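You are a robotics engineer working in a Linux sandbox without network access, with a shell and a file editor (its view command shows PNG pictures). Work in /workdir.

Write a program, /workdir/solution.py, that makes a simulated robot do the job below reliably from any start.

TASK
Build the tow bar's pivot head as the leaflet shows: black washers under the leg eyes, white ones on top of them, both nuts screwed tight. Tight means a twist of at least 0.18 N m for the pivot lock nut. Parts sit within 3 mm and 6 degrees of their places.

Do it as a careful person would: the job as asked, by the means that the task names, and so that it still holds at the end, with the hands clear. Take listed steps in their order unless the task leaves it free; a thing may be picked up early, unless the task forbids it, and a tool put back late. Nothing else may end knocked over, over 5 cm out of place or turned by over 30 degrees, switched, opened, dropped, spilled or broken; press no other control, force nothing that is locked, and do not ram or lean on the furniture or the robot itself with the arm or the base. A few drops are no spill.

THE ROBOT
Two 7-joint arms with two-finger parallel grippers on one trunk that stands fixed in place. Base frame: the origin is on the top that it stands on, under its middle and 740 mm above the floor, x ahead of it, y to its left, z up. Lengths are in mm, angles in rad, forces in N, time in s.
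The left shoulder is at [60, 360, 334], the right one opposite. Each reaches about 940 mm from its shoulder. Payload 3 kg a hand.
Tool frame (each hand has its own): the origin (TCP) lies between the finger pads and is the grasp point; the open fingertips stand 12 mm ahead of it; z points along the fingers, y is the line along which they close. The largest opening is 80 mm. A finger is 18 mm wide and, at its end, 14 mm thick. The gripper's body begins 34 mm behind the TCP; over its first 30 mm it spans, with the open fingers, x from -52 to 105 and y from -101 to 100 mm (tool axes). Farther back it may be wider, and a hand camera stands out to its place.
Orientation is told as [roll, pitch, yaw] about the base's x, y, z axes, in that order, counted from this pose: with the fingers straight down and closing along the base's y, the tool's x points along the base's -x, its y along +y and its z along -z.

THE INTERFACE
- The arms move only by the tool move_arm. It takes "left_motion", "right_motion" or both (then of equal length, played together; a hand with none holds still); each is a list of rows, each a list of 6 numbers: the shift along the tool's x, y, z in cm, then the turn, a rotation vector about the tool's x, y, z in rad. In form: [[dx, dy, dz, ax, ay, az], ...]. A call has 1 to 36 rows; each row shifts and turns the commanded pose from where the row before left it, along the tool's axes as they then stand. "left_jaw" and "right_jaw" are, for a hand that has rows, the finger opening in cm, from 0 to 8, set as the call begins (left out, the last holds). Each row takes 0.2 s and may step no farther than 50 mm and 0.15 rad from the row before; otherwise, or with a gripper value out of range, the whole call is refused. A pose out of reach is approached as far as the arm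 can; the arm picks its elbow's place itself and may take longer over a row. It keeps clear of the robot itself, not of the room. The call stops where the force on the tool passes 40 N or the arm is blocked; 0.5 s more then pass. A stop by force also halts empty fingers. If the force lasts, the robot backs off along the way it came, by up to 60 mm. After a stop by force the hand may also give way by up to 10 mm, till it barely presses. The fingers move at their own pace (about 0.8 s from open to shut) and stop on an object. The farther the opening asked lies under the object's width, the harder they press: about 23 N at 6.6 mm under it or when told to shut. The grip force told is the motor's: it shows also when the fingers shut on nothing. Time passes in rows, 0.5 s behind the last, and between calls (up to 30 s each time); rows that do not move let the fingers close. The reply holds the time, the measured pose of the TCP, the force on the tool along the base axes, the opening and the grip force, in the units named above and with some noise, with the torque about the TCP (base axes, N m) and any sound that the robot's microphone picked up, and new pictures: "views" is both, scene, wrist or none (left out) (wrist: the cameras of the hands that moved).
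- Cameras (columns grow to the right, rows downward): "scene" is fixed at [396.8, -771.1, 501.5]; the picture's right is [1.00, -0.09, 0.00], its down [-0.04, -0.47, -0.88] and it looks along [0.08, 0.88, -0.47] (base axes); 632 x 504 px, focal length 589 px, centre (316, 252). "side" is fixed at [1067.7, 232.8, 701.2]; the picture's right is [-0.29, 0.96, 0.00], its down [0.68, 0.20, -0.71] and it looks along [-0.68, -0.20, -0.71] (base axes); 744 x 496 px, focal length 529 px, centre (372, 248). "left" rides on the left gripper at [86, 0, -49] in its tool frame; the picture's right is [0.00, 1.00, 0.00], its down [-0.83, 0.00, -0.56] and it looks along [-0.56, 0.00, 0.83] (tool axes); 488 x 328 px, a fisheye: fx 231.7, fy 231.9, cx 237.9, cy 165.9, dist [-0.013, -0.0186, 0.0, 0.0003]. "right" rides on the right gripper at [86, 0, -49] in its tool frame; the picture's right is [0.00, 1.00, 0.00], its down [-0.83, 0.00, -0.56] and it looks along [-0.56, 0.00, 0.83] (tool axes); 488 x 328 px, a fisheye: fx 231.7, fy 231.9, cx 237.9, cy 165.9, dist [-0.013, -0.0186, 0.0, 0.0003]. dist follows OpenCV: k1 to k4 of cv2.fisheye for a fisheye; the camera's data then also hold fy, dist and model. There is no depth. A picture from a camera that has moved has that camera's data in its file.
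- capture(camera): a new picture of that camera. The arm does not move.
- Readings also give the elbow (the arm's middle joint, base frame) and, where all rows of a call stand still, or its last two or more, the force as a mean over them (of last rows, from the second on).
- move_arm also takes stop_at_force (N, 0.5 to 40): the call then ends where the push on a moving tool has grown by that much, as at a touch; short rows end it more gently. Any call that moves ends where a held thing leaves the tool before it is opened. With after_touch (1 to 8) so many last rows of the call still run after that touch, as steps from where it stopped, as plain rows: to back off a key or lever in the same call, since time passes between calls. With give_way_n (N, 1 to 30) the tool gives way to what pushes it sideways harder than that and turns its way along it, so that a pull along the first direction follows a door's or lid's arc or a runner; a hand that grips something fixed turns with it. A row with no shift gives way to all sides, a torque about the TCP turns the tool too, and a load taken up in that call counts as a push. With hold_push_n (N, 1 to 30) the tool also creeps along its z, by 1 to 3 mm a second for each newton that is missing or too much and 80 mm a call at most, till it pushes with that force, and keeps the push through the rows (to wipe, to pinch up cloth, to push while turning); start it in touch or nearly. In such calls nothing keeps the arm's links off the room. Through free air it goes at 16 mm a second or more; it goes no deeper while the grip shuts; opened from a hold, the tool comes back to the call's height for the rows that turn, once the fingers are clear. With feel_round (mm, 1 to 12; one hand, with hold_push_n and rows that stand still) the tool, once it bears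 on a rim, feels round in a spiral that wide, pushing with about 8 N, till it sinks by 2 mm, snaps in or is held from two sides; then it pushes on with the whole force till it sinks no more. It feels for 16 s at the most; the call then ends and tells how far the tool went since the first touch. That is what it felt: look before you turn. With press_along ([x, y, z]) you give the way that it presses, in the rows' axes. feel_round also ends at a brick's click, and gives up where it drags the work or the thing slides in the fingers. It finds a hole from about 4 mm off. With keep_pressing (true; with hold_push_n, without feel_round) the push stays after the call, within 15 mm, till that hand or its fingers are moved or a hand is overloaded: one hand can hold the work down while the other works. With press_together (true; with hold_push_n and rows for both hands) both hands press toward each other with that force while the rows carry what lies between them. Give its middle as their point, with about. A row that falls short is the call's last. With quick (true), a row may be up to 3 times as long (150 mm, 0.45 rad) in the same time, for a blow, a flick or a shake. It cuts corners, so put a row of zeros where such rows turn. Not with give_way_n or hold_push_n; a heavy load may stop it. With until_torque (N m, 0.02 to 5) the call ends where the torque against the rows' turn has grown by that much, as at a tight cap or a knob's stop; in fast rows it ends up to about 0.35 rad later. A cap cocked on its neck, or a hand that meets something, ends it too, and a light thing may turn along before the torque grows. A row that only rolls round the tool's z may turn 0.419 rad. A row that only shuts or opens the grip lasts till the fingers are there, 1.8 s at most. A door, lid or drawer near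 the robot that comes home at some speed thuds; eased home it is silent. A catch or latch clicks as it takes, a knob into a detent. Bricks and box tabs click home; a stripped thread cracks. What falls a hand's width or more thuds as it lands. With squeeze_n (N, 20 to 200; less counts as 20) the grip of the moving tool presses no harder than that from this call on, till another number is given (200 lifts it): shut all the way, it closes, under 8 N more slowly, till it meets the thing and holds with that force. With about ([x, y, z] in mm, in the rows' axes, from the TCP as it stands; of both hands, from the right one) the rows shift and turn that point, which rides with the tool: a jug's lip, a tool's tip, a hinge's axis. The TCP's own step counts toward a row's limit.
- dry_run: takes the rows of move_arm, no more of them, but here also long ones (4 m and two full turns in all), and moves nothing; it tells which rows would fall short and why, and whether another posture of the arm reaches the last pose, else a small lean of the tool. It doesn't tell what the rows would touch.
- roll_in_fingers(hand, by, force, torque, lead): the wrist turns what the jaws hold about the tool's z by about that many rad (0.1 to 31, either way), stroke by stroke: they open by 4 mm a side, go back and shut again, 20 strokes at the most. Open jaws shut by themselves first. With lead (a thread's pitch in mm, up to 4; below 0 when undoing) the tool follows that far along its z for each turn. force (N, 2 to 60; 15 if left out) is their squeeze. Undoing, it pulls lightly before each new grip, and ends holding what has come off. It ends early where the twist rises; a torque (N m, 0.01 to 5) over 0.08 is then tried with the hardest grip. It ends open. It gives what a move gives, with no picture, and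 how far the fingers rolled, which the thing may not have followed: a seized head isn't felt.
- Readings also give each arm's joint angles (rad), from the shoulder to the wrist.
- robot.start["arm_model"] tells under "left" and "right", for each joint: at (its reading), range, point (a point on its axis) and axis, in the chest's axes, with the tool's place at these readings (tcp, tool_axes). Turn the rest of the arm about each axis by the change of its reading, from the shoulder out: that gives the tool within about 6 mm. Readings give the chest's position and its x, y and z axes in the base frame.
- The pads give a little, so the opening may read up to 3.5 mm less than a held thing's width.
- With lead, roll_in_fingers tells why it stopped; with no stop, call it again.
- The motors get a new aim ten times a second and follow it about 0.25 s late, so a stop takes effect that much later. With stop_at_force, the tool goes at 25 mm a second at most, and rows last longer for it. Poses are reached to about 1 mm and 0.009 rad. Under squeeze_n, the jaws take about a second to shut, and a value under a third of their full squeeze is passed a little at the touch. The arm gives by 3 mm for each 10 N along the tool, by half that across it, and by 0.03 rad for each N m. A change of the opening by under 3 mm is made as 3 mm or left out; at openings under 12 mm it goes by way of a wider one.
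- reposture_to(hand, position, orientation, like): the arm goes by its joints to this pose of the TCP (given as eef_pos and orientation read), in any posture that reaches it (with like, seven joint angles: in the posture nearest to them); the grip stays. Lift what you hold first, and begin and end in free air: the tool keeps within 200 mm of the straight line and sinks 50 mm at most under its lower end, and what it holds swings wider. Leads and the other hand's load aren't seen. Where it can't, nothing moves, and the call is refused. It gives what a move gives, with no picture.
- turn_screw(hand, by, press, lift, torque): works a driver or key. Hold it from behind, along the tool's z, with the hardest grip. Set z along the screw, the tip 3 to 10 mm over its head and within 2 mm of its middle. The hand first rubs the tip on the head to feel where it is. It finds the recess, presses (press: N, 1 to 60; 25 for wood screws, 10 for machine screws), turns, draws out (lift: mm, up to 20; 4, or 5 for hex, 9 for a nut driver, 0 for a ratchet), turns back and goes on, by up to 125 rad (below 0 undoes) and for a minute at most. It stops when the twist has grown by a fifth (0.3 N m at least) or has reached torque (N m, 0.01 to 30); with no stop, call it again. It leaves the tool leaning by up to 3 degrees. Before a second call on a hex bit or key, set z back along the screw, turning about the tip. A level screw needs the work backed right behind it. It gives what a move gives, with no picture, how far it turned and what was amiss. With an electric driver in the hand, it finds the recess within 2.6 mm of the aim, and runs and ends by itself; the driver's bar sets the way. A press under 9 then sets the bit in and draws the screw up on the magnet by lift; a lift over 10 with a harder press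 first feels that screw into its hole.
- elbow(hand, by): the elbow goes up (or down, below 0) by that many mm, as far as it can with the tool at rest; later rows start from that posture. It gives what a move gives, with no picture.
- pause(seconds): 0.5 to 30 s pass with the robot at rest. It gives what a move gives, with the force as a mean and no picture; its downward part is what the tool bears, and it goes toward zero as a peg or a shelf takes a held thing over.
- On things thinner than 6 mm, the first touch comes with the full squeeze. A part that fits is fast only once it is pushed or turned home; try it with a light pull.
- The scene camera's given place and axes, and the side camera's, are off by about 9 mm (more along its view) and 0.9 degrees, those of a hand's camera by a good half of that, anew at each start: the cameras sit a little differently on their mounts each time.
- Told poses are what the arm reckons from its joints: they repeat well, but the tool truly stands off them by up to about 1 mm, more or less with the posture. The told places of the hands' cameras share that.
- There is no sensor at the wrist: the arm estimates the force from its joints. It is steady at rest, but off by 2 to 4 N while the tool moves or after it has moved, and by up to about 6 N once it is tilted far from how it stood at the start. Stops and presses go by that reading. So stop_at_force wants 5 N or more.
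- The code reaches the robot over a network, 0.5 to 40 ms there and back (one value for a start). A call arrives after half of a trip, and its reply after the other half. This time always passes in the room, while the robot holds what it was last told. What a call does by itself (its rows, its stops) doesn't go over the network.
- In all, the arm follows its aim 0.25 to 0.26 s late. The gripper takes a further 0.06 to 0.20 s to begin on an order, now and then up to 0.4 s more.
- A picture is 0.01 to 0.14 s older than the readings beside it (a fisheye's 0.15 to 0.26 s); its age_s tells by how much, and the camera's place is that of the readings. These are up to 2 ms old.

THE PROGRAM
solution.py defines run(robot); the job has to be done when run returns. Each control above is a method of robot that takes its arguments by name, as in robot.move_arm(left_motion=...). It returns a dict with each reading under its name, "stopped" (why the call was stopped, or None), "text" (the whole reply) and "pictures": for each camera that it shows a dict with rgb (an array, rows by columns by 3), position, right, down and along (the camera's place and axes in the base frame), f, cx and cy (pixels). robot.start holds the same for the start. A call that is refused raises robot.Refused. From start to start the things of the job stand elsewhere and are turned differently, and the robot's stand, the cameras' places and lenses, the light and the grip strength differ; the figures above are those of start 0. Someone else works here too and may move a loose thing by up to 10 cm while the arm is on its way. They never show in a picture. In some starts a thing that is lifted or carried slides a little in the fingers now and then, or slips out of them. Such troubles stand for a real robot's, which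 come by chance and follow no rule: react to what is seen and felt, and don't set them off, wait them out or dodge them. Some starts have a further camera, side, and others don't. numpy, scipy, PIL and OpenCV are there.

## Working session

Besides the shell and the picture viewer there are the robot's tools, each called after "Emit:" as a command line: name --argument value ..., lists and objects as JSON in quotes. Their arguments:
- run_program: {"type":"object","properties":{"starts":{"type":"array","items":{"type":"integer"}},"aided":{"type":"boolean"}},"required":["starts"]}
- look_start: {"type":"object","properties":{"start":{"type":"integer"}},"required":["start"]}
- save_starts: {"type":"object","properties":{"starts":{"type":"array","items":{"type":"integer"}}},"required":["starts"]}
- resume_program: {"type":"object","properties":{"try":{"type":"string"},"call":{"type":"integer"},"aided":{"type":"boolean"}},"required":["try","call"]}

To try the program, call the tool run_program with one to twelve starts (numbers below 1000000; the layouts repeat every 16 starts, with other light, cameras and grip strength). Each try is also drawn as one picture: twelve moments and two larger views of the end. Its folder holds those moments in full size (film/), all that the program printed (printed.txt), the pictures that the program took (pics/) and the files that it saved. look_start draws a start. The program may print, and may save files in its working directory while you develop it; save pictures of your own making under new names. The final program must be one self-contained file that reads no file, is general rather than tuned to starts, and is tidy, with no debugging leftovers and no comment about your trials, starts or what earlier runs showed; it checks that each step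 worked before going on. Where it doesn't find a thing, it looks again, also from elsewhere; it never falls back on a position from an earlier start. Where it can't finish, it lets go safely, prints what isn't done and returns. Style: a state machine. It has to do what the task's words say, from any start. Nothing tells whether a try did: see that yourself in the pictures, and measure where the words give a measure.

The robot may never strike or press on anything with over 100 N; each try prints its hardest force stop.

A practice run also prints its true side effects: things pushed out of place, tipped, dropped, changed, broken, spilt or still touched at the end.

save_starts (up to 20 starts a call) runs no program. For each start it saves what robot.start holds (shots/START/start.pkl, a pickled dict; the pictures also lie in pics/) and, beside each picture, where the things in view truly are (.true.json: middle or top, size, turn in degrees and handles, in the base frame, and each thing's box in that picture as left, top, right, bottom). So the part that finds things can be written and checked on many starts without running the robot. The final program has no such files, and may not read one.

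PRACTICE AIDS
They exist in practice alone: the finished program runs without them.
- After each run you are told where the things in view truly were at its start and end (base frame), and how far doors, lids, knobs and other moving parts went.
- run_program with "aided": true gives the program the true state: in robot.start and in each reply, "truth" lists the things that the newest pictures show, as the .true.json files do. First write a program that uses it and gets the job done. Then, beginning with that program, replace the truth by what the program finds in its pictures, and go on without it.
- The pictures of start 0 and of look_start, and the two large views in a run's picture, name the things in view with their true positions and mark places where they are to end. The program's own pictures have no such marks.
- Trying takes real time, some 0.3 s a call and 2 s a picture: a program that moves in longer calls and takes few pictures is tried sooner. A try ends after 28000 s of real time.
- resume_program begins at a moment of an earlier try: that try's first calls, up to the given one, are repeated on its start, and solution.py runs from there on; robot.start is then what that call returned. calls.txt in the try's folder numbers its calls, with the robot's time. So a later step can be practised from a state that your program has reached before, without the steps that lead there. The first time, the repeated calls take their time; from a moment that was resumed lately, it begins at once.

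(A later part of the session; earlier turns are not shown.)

```bash
cd /workdir && sed -n 1,520p src/c_job.py
```

```text
# ---------------------------------------------------------------------------------------------
# The job
# ---------------------------------------------------------------------------------------------

@dataclass(frozen=True)
class Step:
    """A part to be put on the yoke, in the yoke's frame."""
    kind: Kind
    x: float          # of its hole
    seat: float       # height of its underside once it is in place
    entry: float      # height of the pin, bolt or bushing that it has to fit over
    home: float       # once its underside is lower than this, it is well on
    yaw: float = 0.0


def pair(kind, seat, entry, home, splay=0.0):
    return [Step(kind, side * BOLT_X, seat, entry, home, side * splay) for side in (1, -1)]


LEG_STEPS = pair(LEG, 16, BUSHING_TOP, 21, SPLAY)
STEPS = [Step(BUMPER, 0, 12, PIN_TOP, 20),
         *pair(BUSHING, 12, BOLT_TOP, 18),
         *pair(BLACK, 12, BUSHING_TOP, 34),
         *LEG_STEPS,
         *pair(WHITE, 39, BUSHING_TOP, 46),
         Step(PLATE, 0, 43, BOLT_TOP, 46),
         *pair(WASHER, 51, BOLT_TOP, 56),
         *pair(NUT, 54, BOLT_TOP, 68)]

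# Camera places (x, y) and the hand's yaw that together cover the bench in front of the robot.
SCAN = [(525, 295, -45), (290, 130, -45), (120, -75, -45), (225, -190, -45), (420, 0, -45),
        (600, 200, -45), (330, -90, -135), (390, -305, -225), (580, -115, -225), (415, 5, -215)]
SCAN_ROUNDS = [(280, 0, 0), (215, 0, 0), (240, 50, 40), (190, 20, -60)]  # height and shift

LOWEST_TCP = BOLT_TOP - 31.5  # any lower, and the gripper's body would meet a bolt
THREAD_START, THREAD_LEAD = 66.2, 2.0
WRIST_SWING = 130
PLAY = 11.0                   # how much wider than a part the jaws open for it
TIGHT = 0.18


class State(Enum):
    PREPARE = auto()
    SURVEY = auto()
    CALIBRATE = auto()
    CHOOSE = auto()
    INSPECT = auto()
    GRASP = auto()
    CARRY = auto()
    INSERT = auto()
    SCREW = auto()
    TIGHTEN = auto()
    RELEASE = auto()
    PRESS = auto()
    VERIFY = auto()
    STRAIGHTEN = auto()
    HOOK = auto()
    NUDGE = auto()
    SET_DOWN = auto()
    RECOVER = auto()
    SEARCH = auto()
    LOCATE = auto()
    FINISH = auto()
    GIVE_UP = auto()


class Stuck(Exception):
    """The job cannot go on."""


class Job:
    """One method for each state; each returns the state that follows."""

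    def __init__(self, robot):
        self.robot, self.arm = robot, Arm(robot)
        self.mount, self.bench = np.zeros(6), None  # the camera's mount error, the bench's colour
        self.yoke, self.leaflet = None, None
        self.done, self.tries = 0, Counter()        # steps done, attempts within the present one
        self.scan, self.leads = [], {}              # the last survey, places where parts may lie
        self.emptied, self.ruled_out = [], []       # where parts were taken, or looked for in vain
        self.sought = STEPS[0].kind                 # the kind of part that is being fetched
        self.kind, self.part = self.sought, None    # how it lies, and where
        self.close_ups, self.looks = [], 0
        self.grip, self.held = Grip(0), None        # how it is taken, its place in the hand
        self.felt_home = False
        self.flats = NUT.width                      # the jaws' opening on the nut's flats
        self.leg = None                             # the place of a leg that stands askew
        self.faults = []

    def run(self):
        state = State.PREPARE
        while state:
            state = watch(self, state)  #D
            try:
                state = getattr(self, state.name.lower())()
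            except Exception as trouble:  # whatever it is, the hand must let go safely
                note(__import__("traceback").format_exc())  #D
                self.faults.append(str(trouble))
                state = None if state is State.GIVE_UP else State.GIVE_UP

    # ----- what the states share -----

    @property
    def step(self):
        return STEPS[self.done]

    def attempt(self, what, limit):
        """Counts an attempt within the present step and tells how many came before it."""
        self.tries[what] += 1
        if self.tries[what] > limit:
            raise Stuck(f"could not {what}")
        return self.tries[what] - 1

    def seat_of(self, step):
        return np.array([*point_of(self.yoke, (step.x, 0, step.seat)), self.yoke[3] + step.yaw, 0, 0])

    def bodies(self, steps):
        """For each step, points that span its part when that is in its place."""
        return [point_of(self.seat_of(step), step.kind.hull) for step in steps]

    def obstacles(self):
        """Points on the robot, the yoke, the mounted parts and the leaflet."""
        fixed = [step for step in STEPS[:self.done] if self.leg is None or step != self.leg_step()]
        points = [ROBOT_POINTS, *(body[len(body) // 2::3] for body in self.bodies(fixed))]
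        if self.yoke is not None:
            points.append(point_of(self.yoke, YOKE_POINTS))
        if self.leaflet:
            points.append(leaflet_points(*self.leaflet))
        return np.vstack(points)

    def under_legs(self, point, margin):
        """Whether a point of the bench is within that margin of where the legs go."""
        return np.hypot(*(np.vstack(self.bodies(LEG_STEPS))[:, :2] - point[:2]).T).min() < margin

    def on_bench(self, point):
        """Whether a point lies where the work is done: within reach and before the leaflet."""
        if self.leaflet and (point[:3] - self.leaflet[0]) @ self.leaflet[1] > -10:
            return False
        return apart(point, SHOULDER) < REACH + 30 and apart(point, OTHER_SHOULDER) > 85

    def holds(self):
        """Whether the jaws stand as far apart as the part is wide."""
        return -self.kind.give < self.arm.width - self.grip.width < 2.5

    def underside(self):
        """The height of the held part's underside."""
        return self.arm.p[2] + self.arm.axes[2] @ self.held[:3]

    def picture(self):
        """The last picture, less what the part in the hand hides."""
        picture = Picture(self.arm.shot, self.mount, self.bench)
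        if self.held is None:
            return picture
        load = self.arm.p + point_of(self.held, self.kind.hull) @ self.arm.axes.T
        return picture.without(picture.silhouette(load))

    def loose_in(self, picture):
        """The same picture, less what is on the yoke by now and could be taken for the part sought."""
        hidden = np.zeros(picture.clear.shape, bool)
        for step, body in zip(STEPS, self.bodies(STEPS[:self.done])):
            colours = {step.kind.colour, self.sought.colour}
            if step.kind is PLATE:
                hidden &= ~picture.silhouette(body * (1, 1, 0) + DECK * UP)
            elif step.kind is self.sought or colours.isdisjoint({"red", "orange"}):
                hidden |= picture.silhouette(body)
        plate, tube, *bolts = (picture.silhouette(point_of(self.yoke, body)) for body in YOKE_BODIES)
        return picture.without(hidden | np.any(bolts, axis=0)).on_dark(plate | tube)

    def on_deck(self, point):
        """Whether a point lies over the yoke's tube or the top plate."""
        x, y, _ = (point - self.yoke[:3]) @ axes_of(self.yoke)
        return -30 < y < 170 and abs(x) < (80 if y < 50 else 30)

    def way_to(self, goal, opening, then=()):
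        """A path to the goal that clears the room and that the arm can follow, or None."""
        if not all(map(within_reach, (goal, *then))):
            return None
        here, room, boxes = self.arm.pose, self.obstacles(), hand_boxes(opening)
        if (clearance(goal, boxes, room) < 3
                or any(clearance(pose, boxes, above_tips(pose, room)) < 2 for pose in then)):
            return None
        lowest = 65
        if self.held is not None:
            load = point_of(self.held, self.kind.hull)
            boxes = np.vstack([boxes, [[load.min(axis=0), load.max(axis=0)]]])
            lowest = max(lowest, 50 - load[:, 2].min())
        heights = sorted({max(here.p[2], goal.p[2], z) for z in (lowest, lowest + 45, 200)})
        ways = [[here.at(z), goal.at(z)] for z in heights]
        if self.yoke is not None:
            hub, middle = point_of(self.yoke, (0, 0, heights[-1])), easy_yaw(self.yoke)
            turn = [Pose(hub, np.clip(end.yaw, middle - 145, middle + 145), end.lean)
                    for end in (here, goal)]
            ways.append([here.at(hub[2]), *turn, goal.at(hub[2])])
        if min(apart(end.p, OTHER_SHOULDER) for end in (here, goal)) < CRAMPED + 60:
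            ways += [[*way_out(here, lowest, z), *way_out(goal, lowest, z)[::-1]] for z in heights]
        least = min(7, *(clearance(pose, boxes, room) - 1 for pose in (here, goal)))
        for way in ways:
            if (all(clearance(pose, boxes, room) > max(least, 1) for pose in between(way, 15, 8))
                    and self.arm.can_go([*way, goal, *then])):
                return [*way, goal]
        return None

    def travel(self, goal, opening=None, then=(), look=True):
        """Goes to the goal, if there is a way, and takes a picture there."""
        if self.held is not None and not self.holds():
            return False
        self.arm.take_place()
        way = self.way_to(goal, opening or self.arm.width, then)
        jaws = {"left_jaw": opening / 10} if opening else {}
        pace = 40 if self.held is None else 25
        return bool(way) and self.arm.move(*way, look=look, step=pace, **jaws)

    def look_at(self, target, height, angles, yaw=None, unlike=None):
        """A picture of the target from the first side and angle that the hand can take up."""
        yaw = self.arm.pose.yaw if yaw is None else yaw
        turns = (0, -30, 30, -60, 60, -90, 90, -120, 120, -150, 150, 180)
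        poses = [wound(view(target, yaw + turn, height + lift, angle, aside))
                 for aside, lift, angle, turn in product((0, 35, -35), (0, 50), angles, turns)]
        for pose in sorted(poses, key=grazes_mast):
            sight = unit(pose.p + pose.axes @ LENS - target)
            if unlike and sight @ unit(unlike.p - target) > np.cos(np.radians(18)):
                continue
            if self.travel(pose):
                return self.picture()
        return None

    def look_twice(self, target, height, angles, yaw=None):
        """Pictures of the target from up to two directions."""
        first = self.look_at(target, height, angles, yaw)
        second = first and self.look_at(target, height, angles[::-1], unlike=first)
        return [picture for picture in (first, second) if picture]

    def leads_for(self, kind):
        """The places, each with a score, at which a part of that kind may still lie."""
        if kind not in self.leads:
            self.leads[kind] = []
            self.add_leads(kind, list(map(self.loose_in, self.scan)), 0.03, self.emptied)
        return self.leads[kind]

    def add_leads(self, kind, pictures, least, barred=()):
        """Notes where the pictures may show such a part, upright or fallen, low or on the yoke."""
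        for form in (kind, *FALLEN.get(kind, ())):
            for place, score in finds(pictures, form, 5) + finds(pictures, form, 8, DECK, self.on_deck):
                score *= 1 if form is kind else 0.5
                is_new = all(apart(place, other) > 22 for other in barred)
                if score > least and is_new and self.on_bench(place):
                    self.leads_for(kind).append((place, score))

    def drop_leads(self, place):
        leads = self.leads_for(self.sought)
        leads[:] = [lead for lead in leads if apart(lead[0], place) > 22]

    def rule_out(self, *places):
        """Gives up these places and turns to the next likeliest."""
        for place in places:
            self.ruled_out.append(place)
            self.drop_leads(place)
        return State.CHOOSE

    def follow_yoke(self, pictures):
        """Corrects the yoke's place by these pictures; tells whether they show it there."""
        low, parts = YOKE.edges[:, 2] < BUSHING_TOP, self.bodies(STEPS[:self.done])
        parts += [point_of(self.yoke, body) for body in YOKE_BODIES[1:]]
        views = []
        for picture in pictures:
            hidden = np.any([picture.silhouette(part) for part in parts], axis=0)
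            views += [(picture, YOKE.edges[~low]), (picture.without(hidden), YOKE.edges[low])]
        yoke, share = adjust(lambda at: [(*each, at) for each in views], self.yoke,
                             YOKE.leeway(1.5, 0, 0.6), (4, 3, 2, 1.5))
        note("  yoke", (yoke - self.yoke)[[0, 1, 3]], share, pic=True)  #D
        if share > 0.35:
            self.yoke = yoke
        return share > 0.35

    def take_up(self, place):
        """Notes that the part at this place is in the hand now."""
        arm = self.arm
        self.held = place_from((place[:3] - arm.p) @ arm.axes, arm.axes.T @ axes_of(place))
        self.drop_leads(self.part)
        self.emptied.append(self.part)

    def let_go(self):
        self.arm.set_jaws(max(self.grip.width + PLAY, self.arm.width))
        self.held = None

    # ----- finding the yoke -----

    def prepare(self):
        """Turns the idle arm out of the way."""
        self.arm.park_other()
        self.arm.set_jaws(60)
        return State.SURVEY

    def survey(self):
        """Takes pictures all over the bench, each round from other places."""
        earlier = self.attempt("find the next part", 6) + (self.done > 0)
        height, *shift = SCAN_ROUNDS[earlier % len(SCAN_ROUNDS)]
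        shots = []
        for x, y, yaw in SCAN:
            if self.travel(view(np.array([x + shift[0], y + shift[1], 0.0]), yaw, height, 0)):
                shots.append(self.arm.shot)
            else: note("no survey from", x, y)  #D
        if not shots:
            return State.SURVEY
        if self.bench is None:
            self.bench = bench_colour(shots)
        self.scan = [Picture(shot, self.mount, self.bench) for shot in shots]
        self.leads, self.emptied, self.ruled_out = {}, [], []
        return State.CALIBRATE if self.yoke is None else State.CHOOSE

    def calibrate(self):
        """Measures the yoke's place and the camera's mount together, from three sides."""
        rough, score = best(finds(self.scan, YOKE, 1))
        if score < 0.15:
            return State.SURVEY
        self.yoke = rough * (1, 1, 0, 1, 0, 0)
        self.leaflet = find_leaflet(self.scan, self.yoke)
        target = point_of(self.yoke, (0, 40, 30))
        sides = [[self.look_at(target, height, [angle], self.yoke[3] + turn) for height, angle in views]
                 for turn, views in ((-180, ((200, 22), (135, 30))), (-90, ((200, 38), (140, 28))),
                                     (0, ((200, 22), (135, 30))))]
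        high, low = ([picture for picture in row if picture] for row in zip(*sides))
        far = [p for p in self.scan if apart(p.p, target) < 260 and p.shows(p.project(target))]

        def scene(pictures):
            return lambda at: [(p.with_mount(at[6:]), YOKE.edges, at[:6]) for p in pictures]

        guess, spread = np.append(self.yoke, self.mount), [10, 10, 0, 3, 0, 0, 6, 6, 6, 0.6, 0.6, 0.6]
        values = adjust(scene(far + high), guess, spread, (14, 14, 14, 10, 8, 6))[0]
        values, share = adjust(scene(far + high + low), guess, spread,
                               (8, 6, 4, 3, 2, 1.5, 1.5), values)
        note("calibrated", self.yoke[[0, 1, 3]], values, share, len(high), len(low), self.bench)  #D
        if share < 0.6:
            self.yoke = None
            return State.SURVEY
        self.yoke, self.mount = values[:6], values[6:]
        self.scan = [picture.with_mount(self.mount) for picture in self.scan + high]
        self.leaflet = find_leaflet(self.scan, self.yoke) or self.leaflet
        note("leaflet", *(self.leaflet or ()))  #D
        return State.CHOOSE

    # ----- fetching a part -----

    def choose(self):
        """Picks the likeliest place of the next part, or of a washer that the legs would cover."""
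        if self.done == len(STEPS):
            return State.FINISH
        self.looks = 0
        if self.step == LEG_STEPS[0]:
            self.sought = WASHER
            self.part, score = best(lead for lead in self.leads_for(WASHER)
                                    if self.under_legs(lead[0], 40))
            if score > 0.15:
                return State.INSPECT
        self.sought = self.step.kind
        self.part, score = best(self.leads_for(self.sought))
        note(self.sought.name, [(round(s, 2), *p[:2].round().astype(int).tolist()) for p, s in sorted(self.leads[self.sought], key=lambda l: -l[1])[:3]])  #D
        if self.part is None or score < 0.12 and (self.emptied or len(self.ruled_out) > 10):
            return State.SURVEY
        return State.INSPECT

    def inspect(self):
        """Measures the part from two sides, and makes sure that it is what it seemed."""
        sought, middle = self.sought, self.sought.bounds.mean(axis=0)
        self.attempt(f"make out a {sought.name}", 90)
        facing = bearing(-axes_of(self.part)[:, 2]) if tilt_of(self.part) > 20 else self.arm.pose.yaw
        yaw, self.looks = facing + (0, 60, -60, 180)[self.looks], self.looks + 1
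        first = self.look_at(point_of(self.part, middle), 160, (22, 32, 42), yaw)
        if not first:
            return self.rule_out(self.part)
        first, roughs = self.loose_in(first), {}
        for kind in (sought, *FALLEN.get(sought, ())):
            near = [m for m in blobs(first, kind, self.part[2], 12) if apart(m, self.part) < 25]
            roughs[kind] = best(make_out(first, kind, m) for m in [self.part[:3], *near])
        rough, score = best(roughs.values())
        second = score > 0.04 and self.look_at(point_of(rough, middle), 115, (42, 20, 48), unlike=first)
        if not second:
            note("  nothing there", score, pic=True)  #D
            self.add_leads(sought, [first], 0.12, self.ruled_out)
            return self.rule_out(self.part)
        self.close_ups = [first, self.loose_in(second)]
        fits = {kind: measure(self.close_ups, kind, roughs[kind][0]) for kind in roughs}
        self.kind, quality = best((kind, fits[kind][1] - 0.15 * (kind is not sought)) for kind in fits)
        if quality > 1.05:
            self.drop_leads(self.part)
            self.part = fits[self.kind][0]
            self.leads_for(sought).append((self.part, 1.0))
            return State.GRASP
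        if quality > 0.6 and self.looks < 3 + (quality > 0.9):
            self.part = rough
            return State.INSPECT
        self.add_leads(sought, self.close_ups, 0.12, self.ruled_out)
        return self.rule_out(self.part, rough)

    def grasps(self):
        """Grips and the hand's poses for them, those with most room for the hand first."""
        kind, place = self.kind, self.part
        grips, turn, origin = kind.grips, place[3], point_of(place, kind.tips * UP)
        if kind is NUT:
            turn = flats_of_nut(self.close_ups, place)
        elif kind.thin and tilt_of(place) > 8:
            turn, grips = bearing(axes_of(place)[:, 2]), [Grip(kind.width, side) for side in (0, 180)]
            drop = kind.width / 2 * np.sin(np.radians(tilt_of(place)))
            origin = place[:3] + 6 * heading(turn) - min(4, drop - 1) * UP
        room, ranked = self.obstacles(), []
        for grip, lean in product(grips, (0, -25, -45) + (7, 14) * (kind is not self.sought)):
            if kind.thin and lean and grip.shift:
                continue  # the pads' corners would squeeze the ring out
            yaw = turn + grip.side
            foot = origin + axes_of(place) @ (0, grip.y, grip.rise) + grip.shift * heading(yaw)
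            pose = wound(Pose(foot, yaw, lean))
            pose = pose.moved(pose.axes @ (9 * np.sign(lean) * kind.thin, 0, TIP))
            ranked.append((self.drawbacks(grip, pose, foot, room), grip, pose))
        return [entry[1:] for entry in sorted(ranked, key=lambda entry: entry[0])]

    def drawbacks(self, grip, pose, foot, room):
        """A cost for all that speaks against taking the part in this way."""
        kind, usual, opening = self.kind, self.kind.grips[0], grip.width + PLAY
        across = np.linspace(grip.width / 2 + 3, opening / 2 + 15, 8)
        prints = grid(np.linspace(-10, 10, 9), np.append(across, -across), [self.part[2] - foot[2]])
        pictures = self.close_ups + self.scan if kind.lies else self.close_ups
        in_the_way = clutter(pictures, foot + prints @ Pose(foot, pose.yaw).axes.T)
        return (in_the_way + 0.7 * ramp(in_the_way, 0.03, 0.15) * (foot[2] < LEVELS[-1])
                + 0.1 * crowding(self.close_ups + self.scan, hand_at(pose))
                + 0.3 * ramp(clearance(pose, hand_boxes(opening), above_tips(pose, room)), 25, 3)
                + 1.2 * abs(axes_of(self.part)[:, 2] @ pose.axes[:, 1])
                + abs(grip.y - usual.y) / 90 + 0.1 * bool(grip.shift) + grip.rise / 15
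                + 0.4 * (grip.width != usual.width) * (1 + self.tries[f"lay the {kind.name} down"])
                + 0.25 * (kind is LEG and grip.side > 0)
                - pose.lean / (40 if pose.lean < 0 else 100) + abs(pose.yaw - self.arm.pose.yaw) / 2000
                + 0.7 * self.tries[self.mark(grip, pose)])

    def spot(self):
        """The part's place, coarsely, to count the attempts made there."""
        return tuple(np.round(self.part[:2] / 40))

    def mark(self, grip, pose):
        """What tells one way of coming down on the part from the others."""
        return self.spot(), grip.y, round(pose.yaw / 15) % 12

    def grasp(self):
        """Comes down on the part by touch and grips it."""
        if self.attempt(f"grip the {self.sought.name}", 40) % 7 == 6 and self.tries[self.spot()] > 3:
            return State.NUDGE
        kind, arm, overshoot = self.kind, self.arm, max(-self.kind.tips, 0)
        for self.grip, pose in self.grasps():
            way_up = UP if kind.thin else pose.axes[:, 2]
            way_down = [pose.moved(28 * way_up), pose.moved(overshoot * UP)]
            if self.travel(pose.back(35), self.grip.width + PLAY, way_down):
                break
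        else:
            lies_flat = self.part[2] < LEVELS[-1] + 2 and tilt_of(self.part) < 5
            return State.HOOK if kind.thin and lies_flat else State.NUDGE
        place, share = fit([self.picture()], kind, self.part, kind.leeway(1.5, 0, 1))
        note("  above", pose.p, pose.yaw, pose.lean, "moved", place - self.part, share, pic=True)  #D
        if share < 0.33 or apart(place, self.part) > 3:
            return State.CHOOSE
        pose, self.part = pose.moved(place[:3] - self.part[:3]), place
        if arm.home_in(pose.moved(28 * way_up)) and not arm.lower(19, way_up, step=3):
            arm.lower(9, way_up, step=1)
        note("  down", arm.p - pose.p, bool(arm.reply["stopped"]), arm.reply["left_contact_force"])  #D
        leeway = 2.2 + overshoot * (tilt_of(place) < 8) if kind.thin or kind is self.sought else 6
        if arm.p[2] - pose.p[2] > leeway:
            self.tries.update([self.spot(), self.mark(self.grip, pose)])
            arm.move(pose.moved(35 * way_up), step=10)
            return State.CHOOSE
        arm.ease()
        arm.set_jaws(0, gently=kind.thin)
        self.take_up(place)
        note("  gripped", arm.width, arm.reply["left_grip_force"], self.held)  #D
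        self.held[1], self.held[4] = 0, 0
        self.held[3] = 30 * round(self.held[3] / 30) if kind.period else 0
        if not self.holds():
            self.tries.update([self.spot(), self.mark(self.grip, pose)])
            return State.RECOVER
        arm.move(arm.pose.moved(15 * way_up), step=5)
        return State.CARRY if kind is self.step.kind and abs(self.held[5]) < 8 else State.SET_DOWN

    # ----- putting it on -----

    def see_in_hand(self, picture, leeway):
        """Finds the part between the fingers; tells the share of its edges that fit."""
        inside = picture.in_hand(self.arm.p, self.arm.axes)
        spread = np.array(self.kind.leeway(1, 0.5, 1, 2)) * leeway
        place, share = fit([inside], self.kind, self.held, spread, (2 * leeway + 1, 2.5, 2, 1.5))
        note("  in hand", place, "moved", place - self.held, share)  #D
        return place, share

    def hand_over_seat(self, height):
        """The hand's poses that hold the part level over its seat, its underside at that height."""
        origin = point_of(self.yoke, (self.step.x, 0, height))
        if self.kind.period:
            yaws = self.step.yaw - self.held[3] + np.arange(0, 360, self.kind.period)
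        else:
            yaws = (180 if self.step.x > 0 else 0) + np.array([0, -15, 15, -30, 30, 180])
        poses = [Pose(origin, self.yoke[3] + yaw, self.held[5]) for yaw in yaws]
        return [wound(pose.moved(-pose.axes @ self.held[:3])) for pose in poses]

    def carry(self):
        """Brings the part over its seat, and checks its place in the hand and the yoke's."""
        self.attempt(f"bring the {self.kind.name} to the yoke", 16)
        if not any(map(self.travel, self.hand_over_seat(BOLT_TOP + 28))):
            return State.SET_DOWN
        picture = self.picture()
        held, share = self.see_in_hand(picture, 1)
        if share < 0.4:
            held, share = best(self.see_in_hand(picture, leeway) for leeway in (1, 3, 6))
        if share > 0.3:
            self.held = held
        if share <= 0.3 or abs(held[5]) > (4 if self.kind is NUT else 8):
            return State.SET_DOWN
        return State.INSERT if self.follow_yoke([picture]) else State.LOCATE

    def insert(self):
        """Lowers the part over its pin or bolt, feeling for the hole where it catches."""
        self.attempt(f"fit the {self.kind.name}", 8)
        step, arm, self.felt_home = self.step, self.arm, False
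        above = min(self.hand_over_seat(step.entry + 3), key=lambda pose: abs(pose.yaw - arm.pose.yaw))
```

```bash
cd /workdir && sed -n 520,902p src/c_job.py
```

```text
        above = min(self.hand_over_seat(step.entry + 3), key=lambda pose: abs(pose.yaw - arm.pose.yaw))
        clear = above.moved((BOLT_TOP - step.entry) * UP)
        bottom = max(above.p[2] - (step.entry + 3 - step.seat) - 1.5, LOWEST_TCP)
        if arm.move(clear, step=8) and step.entry < BOLT_TOP:
            arm.lower(BOLT_TOP - step.entry - 3, step=4)
        if self.holds() and not arm.reply["stopped"] and arm.home_in(above):
            for again in range(3):
                if again:
                    arm.feel_for_hole(3)
                    note("  felt", self.underside(), (arm.p - above.p)[:2], arm.reply["left_contact_force"])  #D
                for reach, pace in ((6, 1), (80, 2)):
                    left = arm.pose.p[2] - bottom
                    if left > 0.3 and self.holds() and arm.lower(min(reach, left), step=pace):
                        break
                note("  lowered", self.underside(), bool(arm.reply["stopped"]), arm.reply["left_contact_force"], (arm.p - above.p)[:2])  #D
                if not self.holds():
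                    break
                if self.underside() < step.home and (again or step.kind is not NUT):
                    self.felt_home = True
                    return State.SCREW if step.kind is NUT else State.RELEASE
        if not self.holds():
            return State.RECOVER
        arm.move(arm.pose.at(clear.p[2]), step=5)
        return State.SET_DOWN if self.kind.thin else State.CARRY

    def turn_nut(self, angle, **controls):
        """Turns the nut on by up to that angle, with a new grip first if the wrist needs room."""
        arm, middle = self.arm, easy_yaw(self.arm.p)
        if arm.pose.yaw - (middle - WRIST_SWING) < 12:
            arm.set_jaws(NUT.width + PLAY)
            arm.roll(-60 * ((middle + WRIST_SWING - arm.pose.yaw) // 60))
            arm.set_jaws(0)
        return arm.roll(min(angle, arm.pose.yaw - (middle - WRIST_SWING)), THREAD_LEAD, **controls)

    def jaws_forced(self, by):
        """Whether the nut, by holding fast, has forced the jaws so far apart."""
        self.flats = min(self.flats, self.arm.width)
        return self.arm.width > self.flats + by

    def screw(self):
        """Runs the nut down till it is nearly on its washer."""
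        self.flats = self.arm.width
        left = (min(self.underside(), THREAD_START) - self.step.seat - 0.7) / THREAD_LEAD * 360
        while left > 2 and self.holds() and not self.jaws_forced(0.5):
            self.attempt("run the nut down", 120)
            left -= self.turn_nut(left, until_torque=0.2)
            note("  stroke", left, self.underside(), self.arm.width, self.arm.reply["left_contact_force"], self.arm.reply["stopped"])  #D
        return State.TIGHTEN

    def tighten(self):
        """Turns on in small steps till the nut forces the jaws apart, and measures the twist."""
        arm, earlier = self.arm, self.attempt("tighten the nut", 12)
        turned = 0
        while turned < 750 and not self.jaws_forced(0.45):
            if arm.width < NUT.width - NUT.give:
                return State.RECOVER
            self.turn_nut(3)
            turned += 3
        spread, twist = arm.width - self.flats, arm.twist()
        arm.set_jaws(NUT.width + PLAY)
        twist -= arm.twist()
        note("  tight", turned // 3, twist, spread, self.flats, self.underside())  #D
        if twist < TIGHT + 0.07 and earlier < 5:
            arm.roll(-4.5 * spread - 2)
            arm.set_jaws(0)
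            return State.TIGHTEN
        if twist < TIGHT:
            self.faults.append(f"a nut took a twist of only {twist:.2f} N m")
        return State.RELEASE

    def release(self):
        """Opens the hand round the part, which is on its pin or bolt."""
        self.arm.ease()
        self.let_go()
        return State.PRESS if self.kind is WHITE else State.VERIFY

    def press(self):
        """Pushes the washer home with the fingertips, which also feel whether it is there."""
        arm, seated = self.arm, self.step.seat + self.kind.height + TIP
        arm.move(arm.pose.at(seated + 9), step=8)
        arm.set_jaws(28)
        for again in range(3):
            if again:
                arm.feel_for_hole(2.5)
            if arm.lower(arm.pose.p[2] - seated + 3.5):
                arm.move(arm.pose.moved(-3 * UP), step=1)
            note("  pressed", arm.p[2] - seated, arm.reply["left_contact_force"])  #D
            if arm.p[2] < seated + 1.9:
                break
        rise = arm.p[2] - seated
        self.felt_home = rise < 1.9
        return State.VERIFY if rise > -2.2 else State.SEARCH

    def verify(self):
        """Looks whether the part sits in its place, and the leg on that side points its way."""
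        step, kind = self.step, self.kind
        earlier = self.attempt(f"see the {kind.name} in its place", 12)
        self.arm.move(self.arm.pose.at(max(self.arm.pose.p[2], BOLT_TOP) + 25), step=10)
        target = point_of(self.yoke, (step.x, 0, step.seat + kind.height))
        yaw = self.yoke[3] + (180 if step.x > 0 else 0) + (0, 30, -30)[earlier % 3]
        pictures = self.look_twice(target, 170 - target[2], (38, 26, 14), yaw)
        if not pictures or not self.follow_yoke(pictures):
            return State.LOCATE
        self.leg = self.askew_leg(pictures)
        if self.leg is not None and earlier < 4:
            return State.STRAIGHTEN
        seat = self.seat_of(step)
        place, quality = assess(pictures, kind, seat, kind.leeway(1.5, 1, 3, 2))
        note("  seated", place - seat, quality, self.felt_home)  #D
        if quality < 0.65 or place[2] > seat[2] + 2.5 or not self.felt_home:
            guesses = (seat + (0, 0, rise, 0, 0, 0) for rise in range(4, 25, 4))
            caught, merit = best(assess(pictures, kind, guess, kind.leeway(2, 2, 4, 5))
                                 for guess in guesses)
            note("  caught?", caught - seat, merit)  #D
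            if merit > max(quality + 0.1, 0.85) and caught[2] > seat[2] + 3:
                self.part, self.close_ups = caught, pictures
                return State.GRASP
            if quality < 0.72 and earlier < 2:
                return State.VERIFY
            if quality < (0.5 if self.felt_home else 0.72):
                return State.SEARCH
        if self.leg is not None:
            self.faults.append("a leg stands askew")
        self.done, self.ruled_out, self.leg = self.done + 1, [], None
        self.tries.clear()
        return State.CHOOSE

    def leg_step(self):
        """The step that has put a leg on the present step's bolt, if any has."""
        begun = STEPS[:self.done + 1]
        return next((step for step in begun if step.kind is LEG and step.x == self.step.x), None)

    def askew_leg(self, pictures):
        """The place of the leg on the present step's bolt, if it does not point its way."""
        if not self.leg_step():
            return None
        seat = self.seat_of(self.leg_step())
        guesses = (seat + (0, 0, 0, turn, 0, 0) for turn in range(-24, 25, 6))
        leg, quality = best(assess(pictures, LEG, guess, LEG.leeway(0.7, 1, 3, 2)) for guess in guesses)
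        note("  leg", leg - seat, quality)  #D
        return leg if quality > 0.7 and abs(leg[3] - seat[3]) > 3 else None

    # ----- when something is amiss -----

    def straighten(self):
        """Takes a leg by its shank and swings it to where it belongs."""
        arm, grip = self.arm, (0, -62, LEG.tips + TIP)
        swing = self.seat_of(self.leg_step())[3] - self.leg[3]
        now = self.leg * (1, 1, 1, 1, 0, 0)
        for side in (90, -90):
            start = wound(Pose(point_of(now, grip), now[3] + side))
            end = Pose(point_of(now + (0, 0, 0, swing, 0, 0), grip), start.yaw + swing)
            if self.travel(start.back(25), LEG.width + 14, then=[start, end], look=False):
                if not arm.lower(25, step=3):
                    arm.set_jaws(0, gently=True)
                    arm.move(end, step=2)
                    arm.set_jaws(LEG.width + PLAY)
                break
        return State.VERIFY

    def come_over(self, height, choices):
        """Sets the jaws for each choice of paths in turn, and goes over the first that is free."""
        for opening, paths in choices.items():
            self.arm.set_jaws(opening)
            for path in paths:
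                if self.travel(path[0].moved(height * UP), then=path, look=False):
                    return path
        return None

    def roomiest(self, poses, opening, count):
        """So many of the poses within reach, those that keep the hand clearest."""
        room, boxes = self.obstacles(), hand_boxes(opening)
        poses = sorted(filter(within_reach, poses), key=lambda pose: -clearance(pose, boxes, room))
        return poses[:count]

    def bare_beside(self, pose, side, distances):
        """Whether a fingertip would find bare ground at these distances to one side of a pose."""
        prints = [grid(np.sign(pose.lean) * spaced(-10, 4, 2), side * (y + spaced(0, 8, 2)), [0])
                  for y in distances]
        return clutter(self.close_ups, pose.p + prints @ Pose(pose.p, pose.yaw).axes.T).max() < 0.12

    def hooks(self, opening):
        """Poses with one fingertip in a ring's hole and bare ground up to the other one."""
        lane = np.arange(self.kind.radius + 7, opening + 8, 7)
        for lean in (-35, 17, -42):
            poses = [wound(Pose(self.part[:3], yaw, lean)) for yaw in range(0, 360, 5)]
            poses = [pose.on_fingertip(opening, side) for pose, side in product(poses, (1, -1))
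                     if self.bare_beside(pose, side, lane)]
            yield from ([pose] for pose in self.roomiest(poses, opening, 12))

    def hook(self):
        """Draws a ring that the hand cannot get at to itself by the hole, and grips it by the wall."""
        if self.attempt(f"get at the {self.kind.name}", 12) % 3 == 2:
            return State.NUDGE
        path = self.come_over(25, {30: self.hooks(30), 80: self.hooks(80)})
        if not path:
            return State.NUDGE
        arm, pose = self.arm, path[0]
        if arm.home_in(pose.moved(9 * UP)) and not arm.lower(5, step=1):
            arm.lower(6, step=1)
        note("  touch", pose.p, pose.yaw, pose.lean, arm.width, arm.p - pose.p, arm.reply["left_contact_force"])  #D
        arm.set_jaws(0, gently=True)
        note("  shut", arm.p - pose.p, arm.reply["left_contact_force"], arm.width)  #D
        wall = self.kind.radius - np.hypot(*self.kind.border[:, :2].T).min()
        drawn = apart(pose.p, self.part) - self.kind.radius + wall / 2
        self.take_up(self.part + np.append(drawn * heading(bearing(pose.p - self.part[:3])), (0, 0, 0)))
        self.grip = Grip(wall)
        arm.move(arm.pose.moved(25 * UP), step=4)
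        return State.SET_DOWN if self.holds() else State.RECOVER

    def slides(self, top):
        """Shifts that would take the part out into the open, the best first."""
        room = self.obstacles()
        room = room[room[:, 2] > self.part[2] + 2, :2]
        ways = np.array([heading(angle) for angle in range(0, 360, 20)])
        tracks = top + np.array([8, 16, 24, 32, 45])[:, None] * ways[:, None]
        gaps = np.linalg.norm(tracks[..., None, :2] - room, axis=-1).min(axis=-1)
        ground = tracks - self.kind.height * UP
        crowded = clutter(self.close_ups, ground[:, -2:-1] + self.patch(24))
        barred = ramp(clutter(self.close_ups, ground[:, -1:] + self.patch(6)), 0.03, 0.1)
        return 32 * ways[np.argsort(20 * crowded + 30 * barred - gaps.clip(0, 70).mean(axis=1))]

    def with_both_fingers(self, top, slides):
        """Paths on which the shut fingertips slide the part."""
        for lean, slide, yaw in product((0, -30), slides, range(0, 360, 15)):
            pose = wound(Pose(top, self.yoke[3] + yaw, lean)).back(TIP)
            yield [pose.moved(t * slide) for t in (0, 0.5, 1)]

    def with_one_finger(self, top, slides):
        """Paths for the wide open hand, rolled to keep the other finger off a tray's floor."""
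        for slide, aside in product(slides, (4, 10)):
            start, poses = top + aside * from_idle_arm(top), []
            for yaw, side in product(range(0, 360, 5), (1, -1)):
                pose = wound(Pose(start, yaw, -38, 4 * side))
                track = (pose.moved(t * slide) for t in (0, 0.5, 1, 1.4))
                if all(self.bare_beside(each, side, (85, 95)) for each in track):
                    poses.append(pose.on_fingertip(80, side))
            for pose in self.roomiest(poses, 80, 4):
                yield [pose.moved(t * slide) for t in (0, 0.7, 1.4)]

    def nudge(self):
        """Presses the fingertips on a part that cannot be gripped, and slides it."""
        earlier = self.attempt(f"move the {self.sought.name} into the open", 10)
        arm, top = self.arm, point_of(self.part, (0, self.kind.grips[0].y, self.kind.height))
        headroom = point_of(self.part, self.kind.hull)[:, 2].max() - top[2] + 12
        slides = self.slides(top)
        path = self.come_over(headroom + 8, {
            1: self.with_both_fingers(top, np.roll(slides[:8], -2 * earlier, axis=0)),
            80: self.with_one_finger(top, np.roll(slides[:12], -earlier, axis=0))})
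        if not path:
            return self.rule_out(self.part)
        if arm.home_in(path[0].moved(headroom * UP)) and arm.lower(headroom + 7):
            pressed = path[0].at(arm.p[2] - 1.5)
            arm.move(pressed, path[-1].at(pressed.p[2]), step=3, stop_at_force=14)
        note("  nudged", path[0].p, path[0].yaw, path[0].lean, path[-1].p - path[0].p, arm.p - path[0].p, arm.reply["left_contact_force"])  #D
        arm.move(arm.pose.moved(25 * UP), step=8)
        arm.set_jaws(self.kind.width + PLAY)
        self.drop_leads(self.part)
        return State.SEARCH

    def patch(self, margin):
        """Points that cover the ground that the part needs, with a margin for the fingers."""
        radius = margin + max(apart(point, (0, self.kind.grips[0].y)) for point in self.kind.hull)
        points = grid(spaced(-radius, radius, 4), spaced(-radius, radius, 4), [0])
        return points[np.linalg.norm(points, axis=1) < radius]

    def bare_spots(self, patch):
        """Places well apart where the last survey showed the patch bare, the roomiest first."""
        spots = point_of(self.yoke, grid(np.arange(-340, 341, 20), np.arange(-160, 201, 20), [0]))
        room, boxes, chosen = self.obstacles(), hand_boxes(60), []
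        spots = spots[clutter(self.scan, spots[:, None] + patch) < 0.01]
        around = clutter(self.scan, spots[:, None] + grid(spaced(-80, 80, 5), spaced(-80, 80, 5), [0]))
        for spot in spots[np.argsort(around + np.linalg.norm(spots - self.arm.p, axis=1) / 4000)]:
            if (apart(spot, OTHER_SHOULDER) > CRAMPED + 50 and apart(spot, SHOULDER) < REACH - 70
                    and self.on_bench(spot) and all(apart(spot, other) > 40 for other in chosen)
                    and not (LEG_STEPS[0] in STEPS[:self.done + 1] and self.under_legs(spot, 65))
                    and any(clearance(Pose(spot + TIP * UP, self.yoke[3] + turn), boxes, room) > 15
                            for turn in (0, 90, 180))):
                chosen.append(spot)
        return chosen

    def hand_laying(self, spot, yaw):
        """The hand's pose that lays the part on the spot: level, or tipped up if it has fallen over."""
        fallen = self.kind is not self.sought and self.grip.width == self.kind.width
        for lean in np.linspace(max(self.held[5] - 90 * fallen, -54), 0, 28):
            pose = wound(Pose(spot, yaw, lean))
            load = point_of(self.held, self.kind.hull) @ pose.axes.T
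            middle = pose.axes @ point_of(self.held, (0, self.kind.grips[0].y, self.kind.height / 2))
            pose = pose.moved(-np.append(middle[:2], load[:, 2].min()))
            if hand_at(pose)[:, 2].min() > 6:
                break
        return pose

    def lay_on(self, spot, patch, allowed, yaw):
        """Lays the part down if the spot is still bare and the hand no more crowded than allowed."""
        arm, picture = self.arm, self.look_at(spot, 150, (16, 28))
        if picture: note("  bare?", spot, np.nansum(seen([picture], "clutter", spot + patch)) / len(patch), pic=True)  #D
        if not picture or np.nanmean(seen([picture], "clutter", spot + patch)) > 0.015 + allowed / 1000:
            return False
        poses = [self.hand_laying(spot, yaw + turn) for turn in sorted(range(-180, 180, 15), key=abs)]
        note("  spot", spot, allowed, min(crowding([picture, *self.scan], hand_at(pose)) for pose in poses))  #D
        poses = [pose for pose in poses if crowding([picture, *self.scan], hand_at(pose)) <= allowed]
        if not any(self.travel(pose.moved(25 * UP), then=[pose.moved(5 * UP)], look=False)
                   for pose in poses):
            return False
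        arm.lower(31)
        note("  set down", spot, arm.p, arm.pose.yaw, arm.pose.lean, bool(arm.reply["stopped"]))  #D
        place = place_from(arm.p + arm.axes @ self.held[:3], arm.axes @ axes_of(self.held))
        self.leads_for(self.sought).append((place * (1, 1, 0, 1, 0, 0), 1.1))
        self.let_go()
        arm.move(arm.pose.back(40), step=10)
        return True

    def set_down(self):
        """Lays the part on a bare spot, each time turned further, to be gripped anew when it is due."""
        yaw = self.arm.pose.yaw + 60 * self.attempt(f"lay the {self.kind.name} down", 10)
        for margin, allowed in ((24, 0), (24, 6), (14, 6), (14, 40), (6, 40)):
            patch = self.patch(margin)
            for spot in self.bare_spots(patch)[:8]:
                if not self.holds():
                    return State.RECOVER
                if self.lay_on(spot, patch, allowed, yaw):
                    return State.CHOOSE
        raise Stuck(f"found no bare spot for the {self.kind.name}")

    def recover(self):
        """Opens the hand, which has missed or lost the part."""
        self.attempt(f"keep hold of the {self.kind.name}", 10)
        note("  recover", self.arm.p, self.arm.width, extra=self.arm.reply)  #D
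        self.felt_home = False
        off_seat = apart(self.arm.p, self.seat_of(self.step)) - np.hypot(self.grip.y, self.grip.shift)
        if self.kind is self.step.kind and off_seat < 6:
            return State.RELEASE
        self.let_go()
        self.arm.move(self.arm.pose.back(40), step=10)
        return State.SEARCH

    def search(self):
        """Looks about below the hand for a part that is no longer where it was."""
        self.attempt(f"find the {self.kind.name} again", 12)
        self.arm.move(self.arm.pose.at(max(self.arm.pose.p[2], BOLT_TOP + 25)), step=10)
        pictures = self.look_twice(self.arm.p * (1, 1, 0), 230, (32, 20, 8))
        self.add_leads(self.sought, [self.loose_in(picture) for picture in pictures], 0.04)
        self.emptied, self.ruled_out = self.emptied + [self.arm.p], []
        note("  looked about", pic=True)  #D
        return State.CHOOSE

    def locate(self):
        """Finds the yoke anew where it is no longer seen in its place."""
        yaw = self.yoke[3] - 90 * (self.attempt("find the yoke again", 6) % 3)
        pictures = self.look_twice(point_of(self.yoke, (0, 40, 30)), 230, (30, 20, 8), yaw)
        guesses = [self.yoke, *(place * (1, 1, 0, 1, 0, 0) for place, _ in finds(pictures, YOKE, 3))]
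        yoke, share = best(fit(pictures, YOKE, guess, YOKE.leeway(8, 0, 4), (10, 7, 5, 3, 2, 1.5))
                           for guess in guesses if pictures)
        note("  located", yoke, share, pic=True)  #D
        if share < 0.5:
            return State.RECOVER if self.held is not None and not self.holds() else State.LOCATE
        self.yoke = yoke
        return State.VERIFY if self.held is None else State.CARRY

    # ----- the end -----

    def finish(self):
        """Lifts the hand clear and tells the outcome."""
        self.arm.move(self.arm.pose.at(220))
        if self.faults:
            print("The pivot head is put together, but", " and ".join(self.faults))
        else:
            print("The pivot head is built and both nuts are tight.")

    def give_up(self):
        """Tells what is not done, puts down what the hand holds and lifts it clear."""
        print(f"Stopped: {'; '.join(self.faults)}.",
              "Not done:", ", ".join(step.kind.name for step in STEPS[self.done:]))
        if self.held is not None and self.holds():
            self.arm.lower(max(self.underside(), 0) + 2, step=3)
        self.let_go()
        self.arm.move(self.arm.pose.at(max(self.arm.pose.p[2], 200)), step=15)


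def run(robot):
    robot = Spy(robot)  #D
    Job(robot).run()
```

```bash
cd /workdir && cat src/b_arm.py
```

```text
# ---------------------------------------------------------------------------------------------
# Moving
# ---------------------------------------------------------------------------------------------

FINGERS_DOWN = np.diag([-1.0, 1.0, -1.0])
TIP = 12.5                           # the fingertips' lead on the TCP
LENS = np.array([-86.0, 0.0, 49.0])  # the camera, in the hand's frame
SHOULDER, OTHER_SHOULDER, MAST = (60, 360), (60, -360), (0, 0)
REACH = 790.0
CRAMPED = 180.0                      # this near the idle arm's base, the hand cannot stand upright
STILL = [0.0] * 6
PARKED = (0.45, -0.2, -2.02, 1.7, 0.0, 1.4, 0.0)  # joints of the idle arm, turned off the bench


@dataclass(frozen=True)
class Pose:
    """A pose of the hand, whose x points away from its camera. A lean below 0 lifts the camera."""
    p: np.ndarray
    yaw: float
    lean: float = 0.0
    roll: float = 0.0

    @cached_property
    def axes(self):
        return Rotation.from_euler("ZXY", [self.yaw, self.roll, -self.lean], degrees=True).as_matrix()

    def moved(self, shift):
        return replace(self, p=self.p + shift)

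    def at(self, z):
        return self.moved((z - self.p[2]) * UP)

    def back(self, distance):
        return self.moved(distance * self.axes[:, 2])

    def on_fingertip(self, opening, side):
        """The pose that has the lower edge of one fingertip where this one has its TCP."""
        return self.moved(self.axes @ (9 * np.sign(self.lean), side * (opening / 2 + 7), TIP))


def between(path, step, turn):
    """Poses along a path, after its first one, no more than step and turn apart."""
    for a, b in zip(path, path[1:]):
        first, last = (np.array([end.yaw, end.lean, end.roll]) for end in (a, b))
        count = int(np.ceil(max(np.linalg.norm(b.p - a.p) / step, np.linalg.norm(last - first) / turn)))
        for t in np.arange(1, count + 1) / max(count, 1):
            yield Pose(a.p + t * (b.p - a.p), *(first + t * (last - first)))


def view(target, yaw, height, angle, aside=0):
    """The pose whose camera stands height above the target and sees it angle off the vertical."""
    camera = target + height * (UP - np.tan(np.radians(angle)) * heading(yaw))
    return Pose(camera - Pose(camera, yaw + aside).axes @ LENS, yaw + aside)


def easy_yaw(point):
    """The yaw in the middle of the wrist's range when the hand is over this point."""
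    return bearing(point[:2] - SHOULDER) - 45


def wound(pose):
    """The same pose, its yaw counted as the wrist has to turn to it."""
    middle = easy_yaw(pose.p)
    return replace(pose, yaw=middle + wrap(pose.yaw - middle))


def within_reach(pose):
    wrist_range = 152 + 0.7 * abs(pose.lean)
    return apart(pose.p, SHOULDER) < REACH and abs(pose.yaw - easy_yaw(pose.p)) < wrist_range


def from_idle_arm(point):
    return heading(bearing(point[:2] - OTHER_SHOULDER))


def way_out(pose, low, high):
    """A path up to a height that first leads away from the idle arm, if that is near."""
    away = from_idle_arm(pose.p) * max(CRAMPED + 100 - apart(pose.p, OTHER_SHOULDER), 0)
    low = max(low, pose.p[2])
    return [pose.at(low), pose.moved(away).at(low), pose.moved(away).at(high)]


def grazes_mast(pose):
    """Whether the forearm would have to swing round the mast."""
    line = np.linspace(SHOULDER, pose.p[:2], 30)
    return bool(np.linalg.norm(line - MAST, axis=1).min() < 100)


class Arm:
    """The left arm, which does all the work."""

    def __init__(self, robot):
        self.robot, self.reply = robot, robot.start
        self.take_stock()

    @property
    def p(self):
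        return np.array(self.reply["left_eef_pos"], float)

    @property
    def axes(self):
        return Rotation.from_euler("xyz", self.reply["left_orientation"]).as_matrix()

    @property
    def width(self):
        return self.reply["left_gripper_width"]

    @property
    def shot(self):
        return self.reply["pictures"]["left"]

    def take_stock(self):
        """Counts further rows from where the hand is, as the robot does after a stop."""
        yaw = bearing(self.axes[:, 1]) - 90
        lean = float(np.degrees(np.arcsin(-self.axes[:, 2] @ heading(yaw))))
        self.pose, self.aimed_axes = wound(Pose(self.p, yaw, lean)), self.axes

    def take_place(self):
        """Counts further rows from the measured position, which takes out what it is off by."""
        self.pose = replace(self.pose, p=self.p)

    def rows(self, path, step, turn):
        rows, p, tool = [], self.pose.p, self.aimed_axes @ FINGERS_DOWN
        for pose in between([self.pose, *path], step, turn):
            then = pose.axes @ FINGERS_DOWN
            turning = Rotation.from_matrix(tool.T @ then).as_rotvec()
            rows.append(np.append((pose.p - p) @ tool / 10, turning).tolist())
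            p, tool = pose.p, then
        return rows

    def can_go(self, path):
        rows = self.rows(path, 250, 45)
        return not rows or "fall short" not in self.robot.dry_run(left_motion=rows)["text"]

    def play(self, rows, look=False, **controls):
        """Sends rows in as many calls as it takes; tells whether they all ran."""
        while rows:
            part, rows = rows[:36], rows[36:]
            views = "wrist" if look and not rows else "none"
            self.reply = self.robot.move_arm(left_motion=part, views=views, **controls)
            if self.reply["stopped"]:
                return False
        return True

    def move(self, *path, step=40, turn=7.5, look=False, **controls):
        """Goes along the path and tells whether it got to the end."""
        rows = self.rows(path, step, turn)
        if rows:
            self.pose, self.aimed_axes = path[-1], path[-1].axes
        ran = self.play(rows + [STILL] * (1 + look), look, **controls)
        twist = Rotation.from_matrix(self.axes.T @ self.aimed_axes).magnitude()
        arrived = ran and twist < 0.04 and np.linalg.norm(self.p - self.pose.p) < 5
        if not ran and "stop_at_force" in controls and twist < 0.02:
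            self.take_place()
        elif not arrived:
            if ran: note("SHORT", self.p - self.pose.p, twist, controls)  #D
            self.take_stock()
        return arrived

    def home_in(self, pose):
        """Goes to a pose close by, in as many goes as it takes to get right onto it."""
        for _ in range(4):
            self.take_place()
            if not self.move(pose, step=8):
                return False
            if apart(self.p, pose.p) < 0.35 and abs(self.p[2] - pose.p[2]) < 0.7:
                break
        return True

    def lower(self, distance, along=UP, step=1.5):
        """Goes down gently, by that distance or till it touches; tells whether it touched."""
        self.move(self.pose.moved(-distance * along), step=step, stop_at_force=6)
        return bool(self.reply["stopped"])

    def ease(self):
        """Lifts off what the hand bears on, so that the fingers can move."""
        if self.reply["stopped"] or self.p[2] > self.pose.p[2] + 1:
            self.move(self.pose.at(self.p[2] + 0.4))

    def set_jaws(self, opening, gently=False):
        if not self.play([STILL] * 5, left_jaw=opening / 10, squeeze_n=20 if gently else 200):
            self.take_stock()

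    def feel_for_hole(self, radius):
        down = -UP @ self.aimed_axes @ FINGERS_DOWN
        self.play([STILL] * 3, hold_push_n=8, feel_round=radius, press_along=down.tolist())
        self.take_stock()

    def roll(self, angle, lead=0.0, **controls):
        """Turns clockwise about the TCP, sinking by the lead for each turn; tells how far."""
        yaw = self.pose.yaw
        end = replace(self.pose.moved(-lead * angle / 360 * UP), yaw=yaw - angle)
        self.move(end, turn=22, **controls)
        return yaw - self.pose.yaw

    def twist(self):
        """The torque against turning clockwise, as a mean of several readings."""
        readings = []
        for _ in range(12):
            self.play([STILL])
            readings.append(self.reply["left_torque"][2])
        return float(np.mean(readings))

    def park_other(self):
        model = self.robot.start["arm_model"]["right"]
        p, tool = np.array(model["tcp"], float), np.array(model["tool_axes"]).T
        for joint in reversed(range(7)):
            turn = Rotation.from_rotvec(np.array(model["axis"][joint])
                                        * (PARKED[joint] - model["at"][joint])).as_matrix()
            p, tool = model["point"][joint] + turn @ (p - model["point"][joint]), turn @ tool
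        self.reply = self.robot.reposture_to(
            hand="right", position=(p + self.robot.start["chest position"]).tolist(),
            orientation=Rotation.from_matrix(tool @ FINGERS_DOWN).as_euler("xyz").tolist(),
            like=list(PARKED))


# ---------------------------------------------------------------------------------------------
# Keeping clear
# ---------------------------------------------------------------------------------------------

HAND_BOXES = [[(-32, -101, 34), (32, 101, 120)],    # body
              [(0, -30, 45), (52, 30, 120)],        # box on its front
              [(-105, -22, 34), (0, 22, 90)],       # camera
              [(-62, -62, 120), (62, 62, 300)]]     # wrist


def hand_boxes(opening):
    """The hand as boxes in its own frame, each given by two corners."""
    half = opening / 2
    finger = np.array([[(-9, half, -TIP), (9, half + 14, 5)], [(-11, half, 5), (11, half + 28, 34)]])
    return np.vstack([HAND_BOXES, finger, np.sort(finger * (1, -1, 1), axis=1)])


def spaced(low, high, step=10):
    return np.linspace(low, high, int(np.ceil((high - low) / step)) + 1)


HAND_POINTS = np.vstack([grid(*(spaced(a, b, 12) for a, b in zip(*box))) for box in HAND_BOXES[:3]])


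def hand_at(pose):
    """Points that fill the hand's body."""
    return pose.p + HAND_POINTS @ pose.axes.T


def column(middle, radius, low, high):
    return np.vstack([circle(radius, z)[:, :3] for z in spaced(low, high, 20)]) + (*middle, 0)


def leaflet_points(foot, back, half):
    across, up = np.cross(back, UP), 0.45 * back + 0.89 * UP
    return foot + grid(spaced(-half, half, 20), spaced(0, 320, 20)) @ [across, up]


ROBOT_POINTS = np.vstack([column(MAST, 60, 0, 140), column(MAST, 25, 140, 400),
                          column(OTHER_SHOULDER, 58, 0, 400)])
BOLTS = [column((x, 0), 8, 33, BOLT_TOP) for x in (-BOLT_X, BOLT_X)]
TUBE = grid(spaced(-25, 25), spaced(49, 165), [15, DECK])
YOKE_BODIES = [np.array([(*corner, z) for corner in YOKE_PLATE for z in (0, 12)]), TUBE, *BOLTS]
YOKE_POINTS = np.vstack([grid(spaced(-78, 78), spaced(-32, 22), [5]), TUBE, *BOLTS])


def above_tips(pose, points):
    """The points that stand higher than what the fingertips may come down on."""
    return points[points[:, 2] > pose.p[2] - TIP + 5]


def clearance(pose, boxes, points):
    """The least distance between boxes that ride with the hand and points of the room."""
    local = (points - pose.p) @ pose.axes
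    gaps = np.maximum(np.maximum(boxes[:, :1] - local, local - boxes[:, 1:]), 0)
    return float(np.sqrt((gaps ** 2).sum(axis=-1).min()))
```

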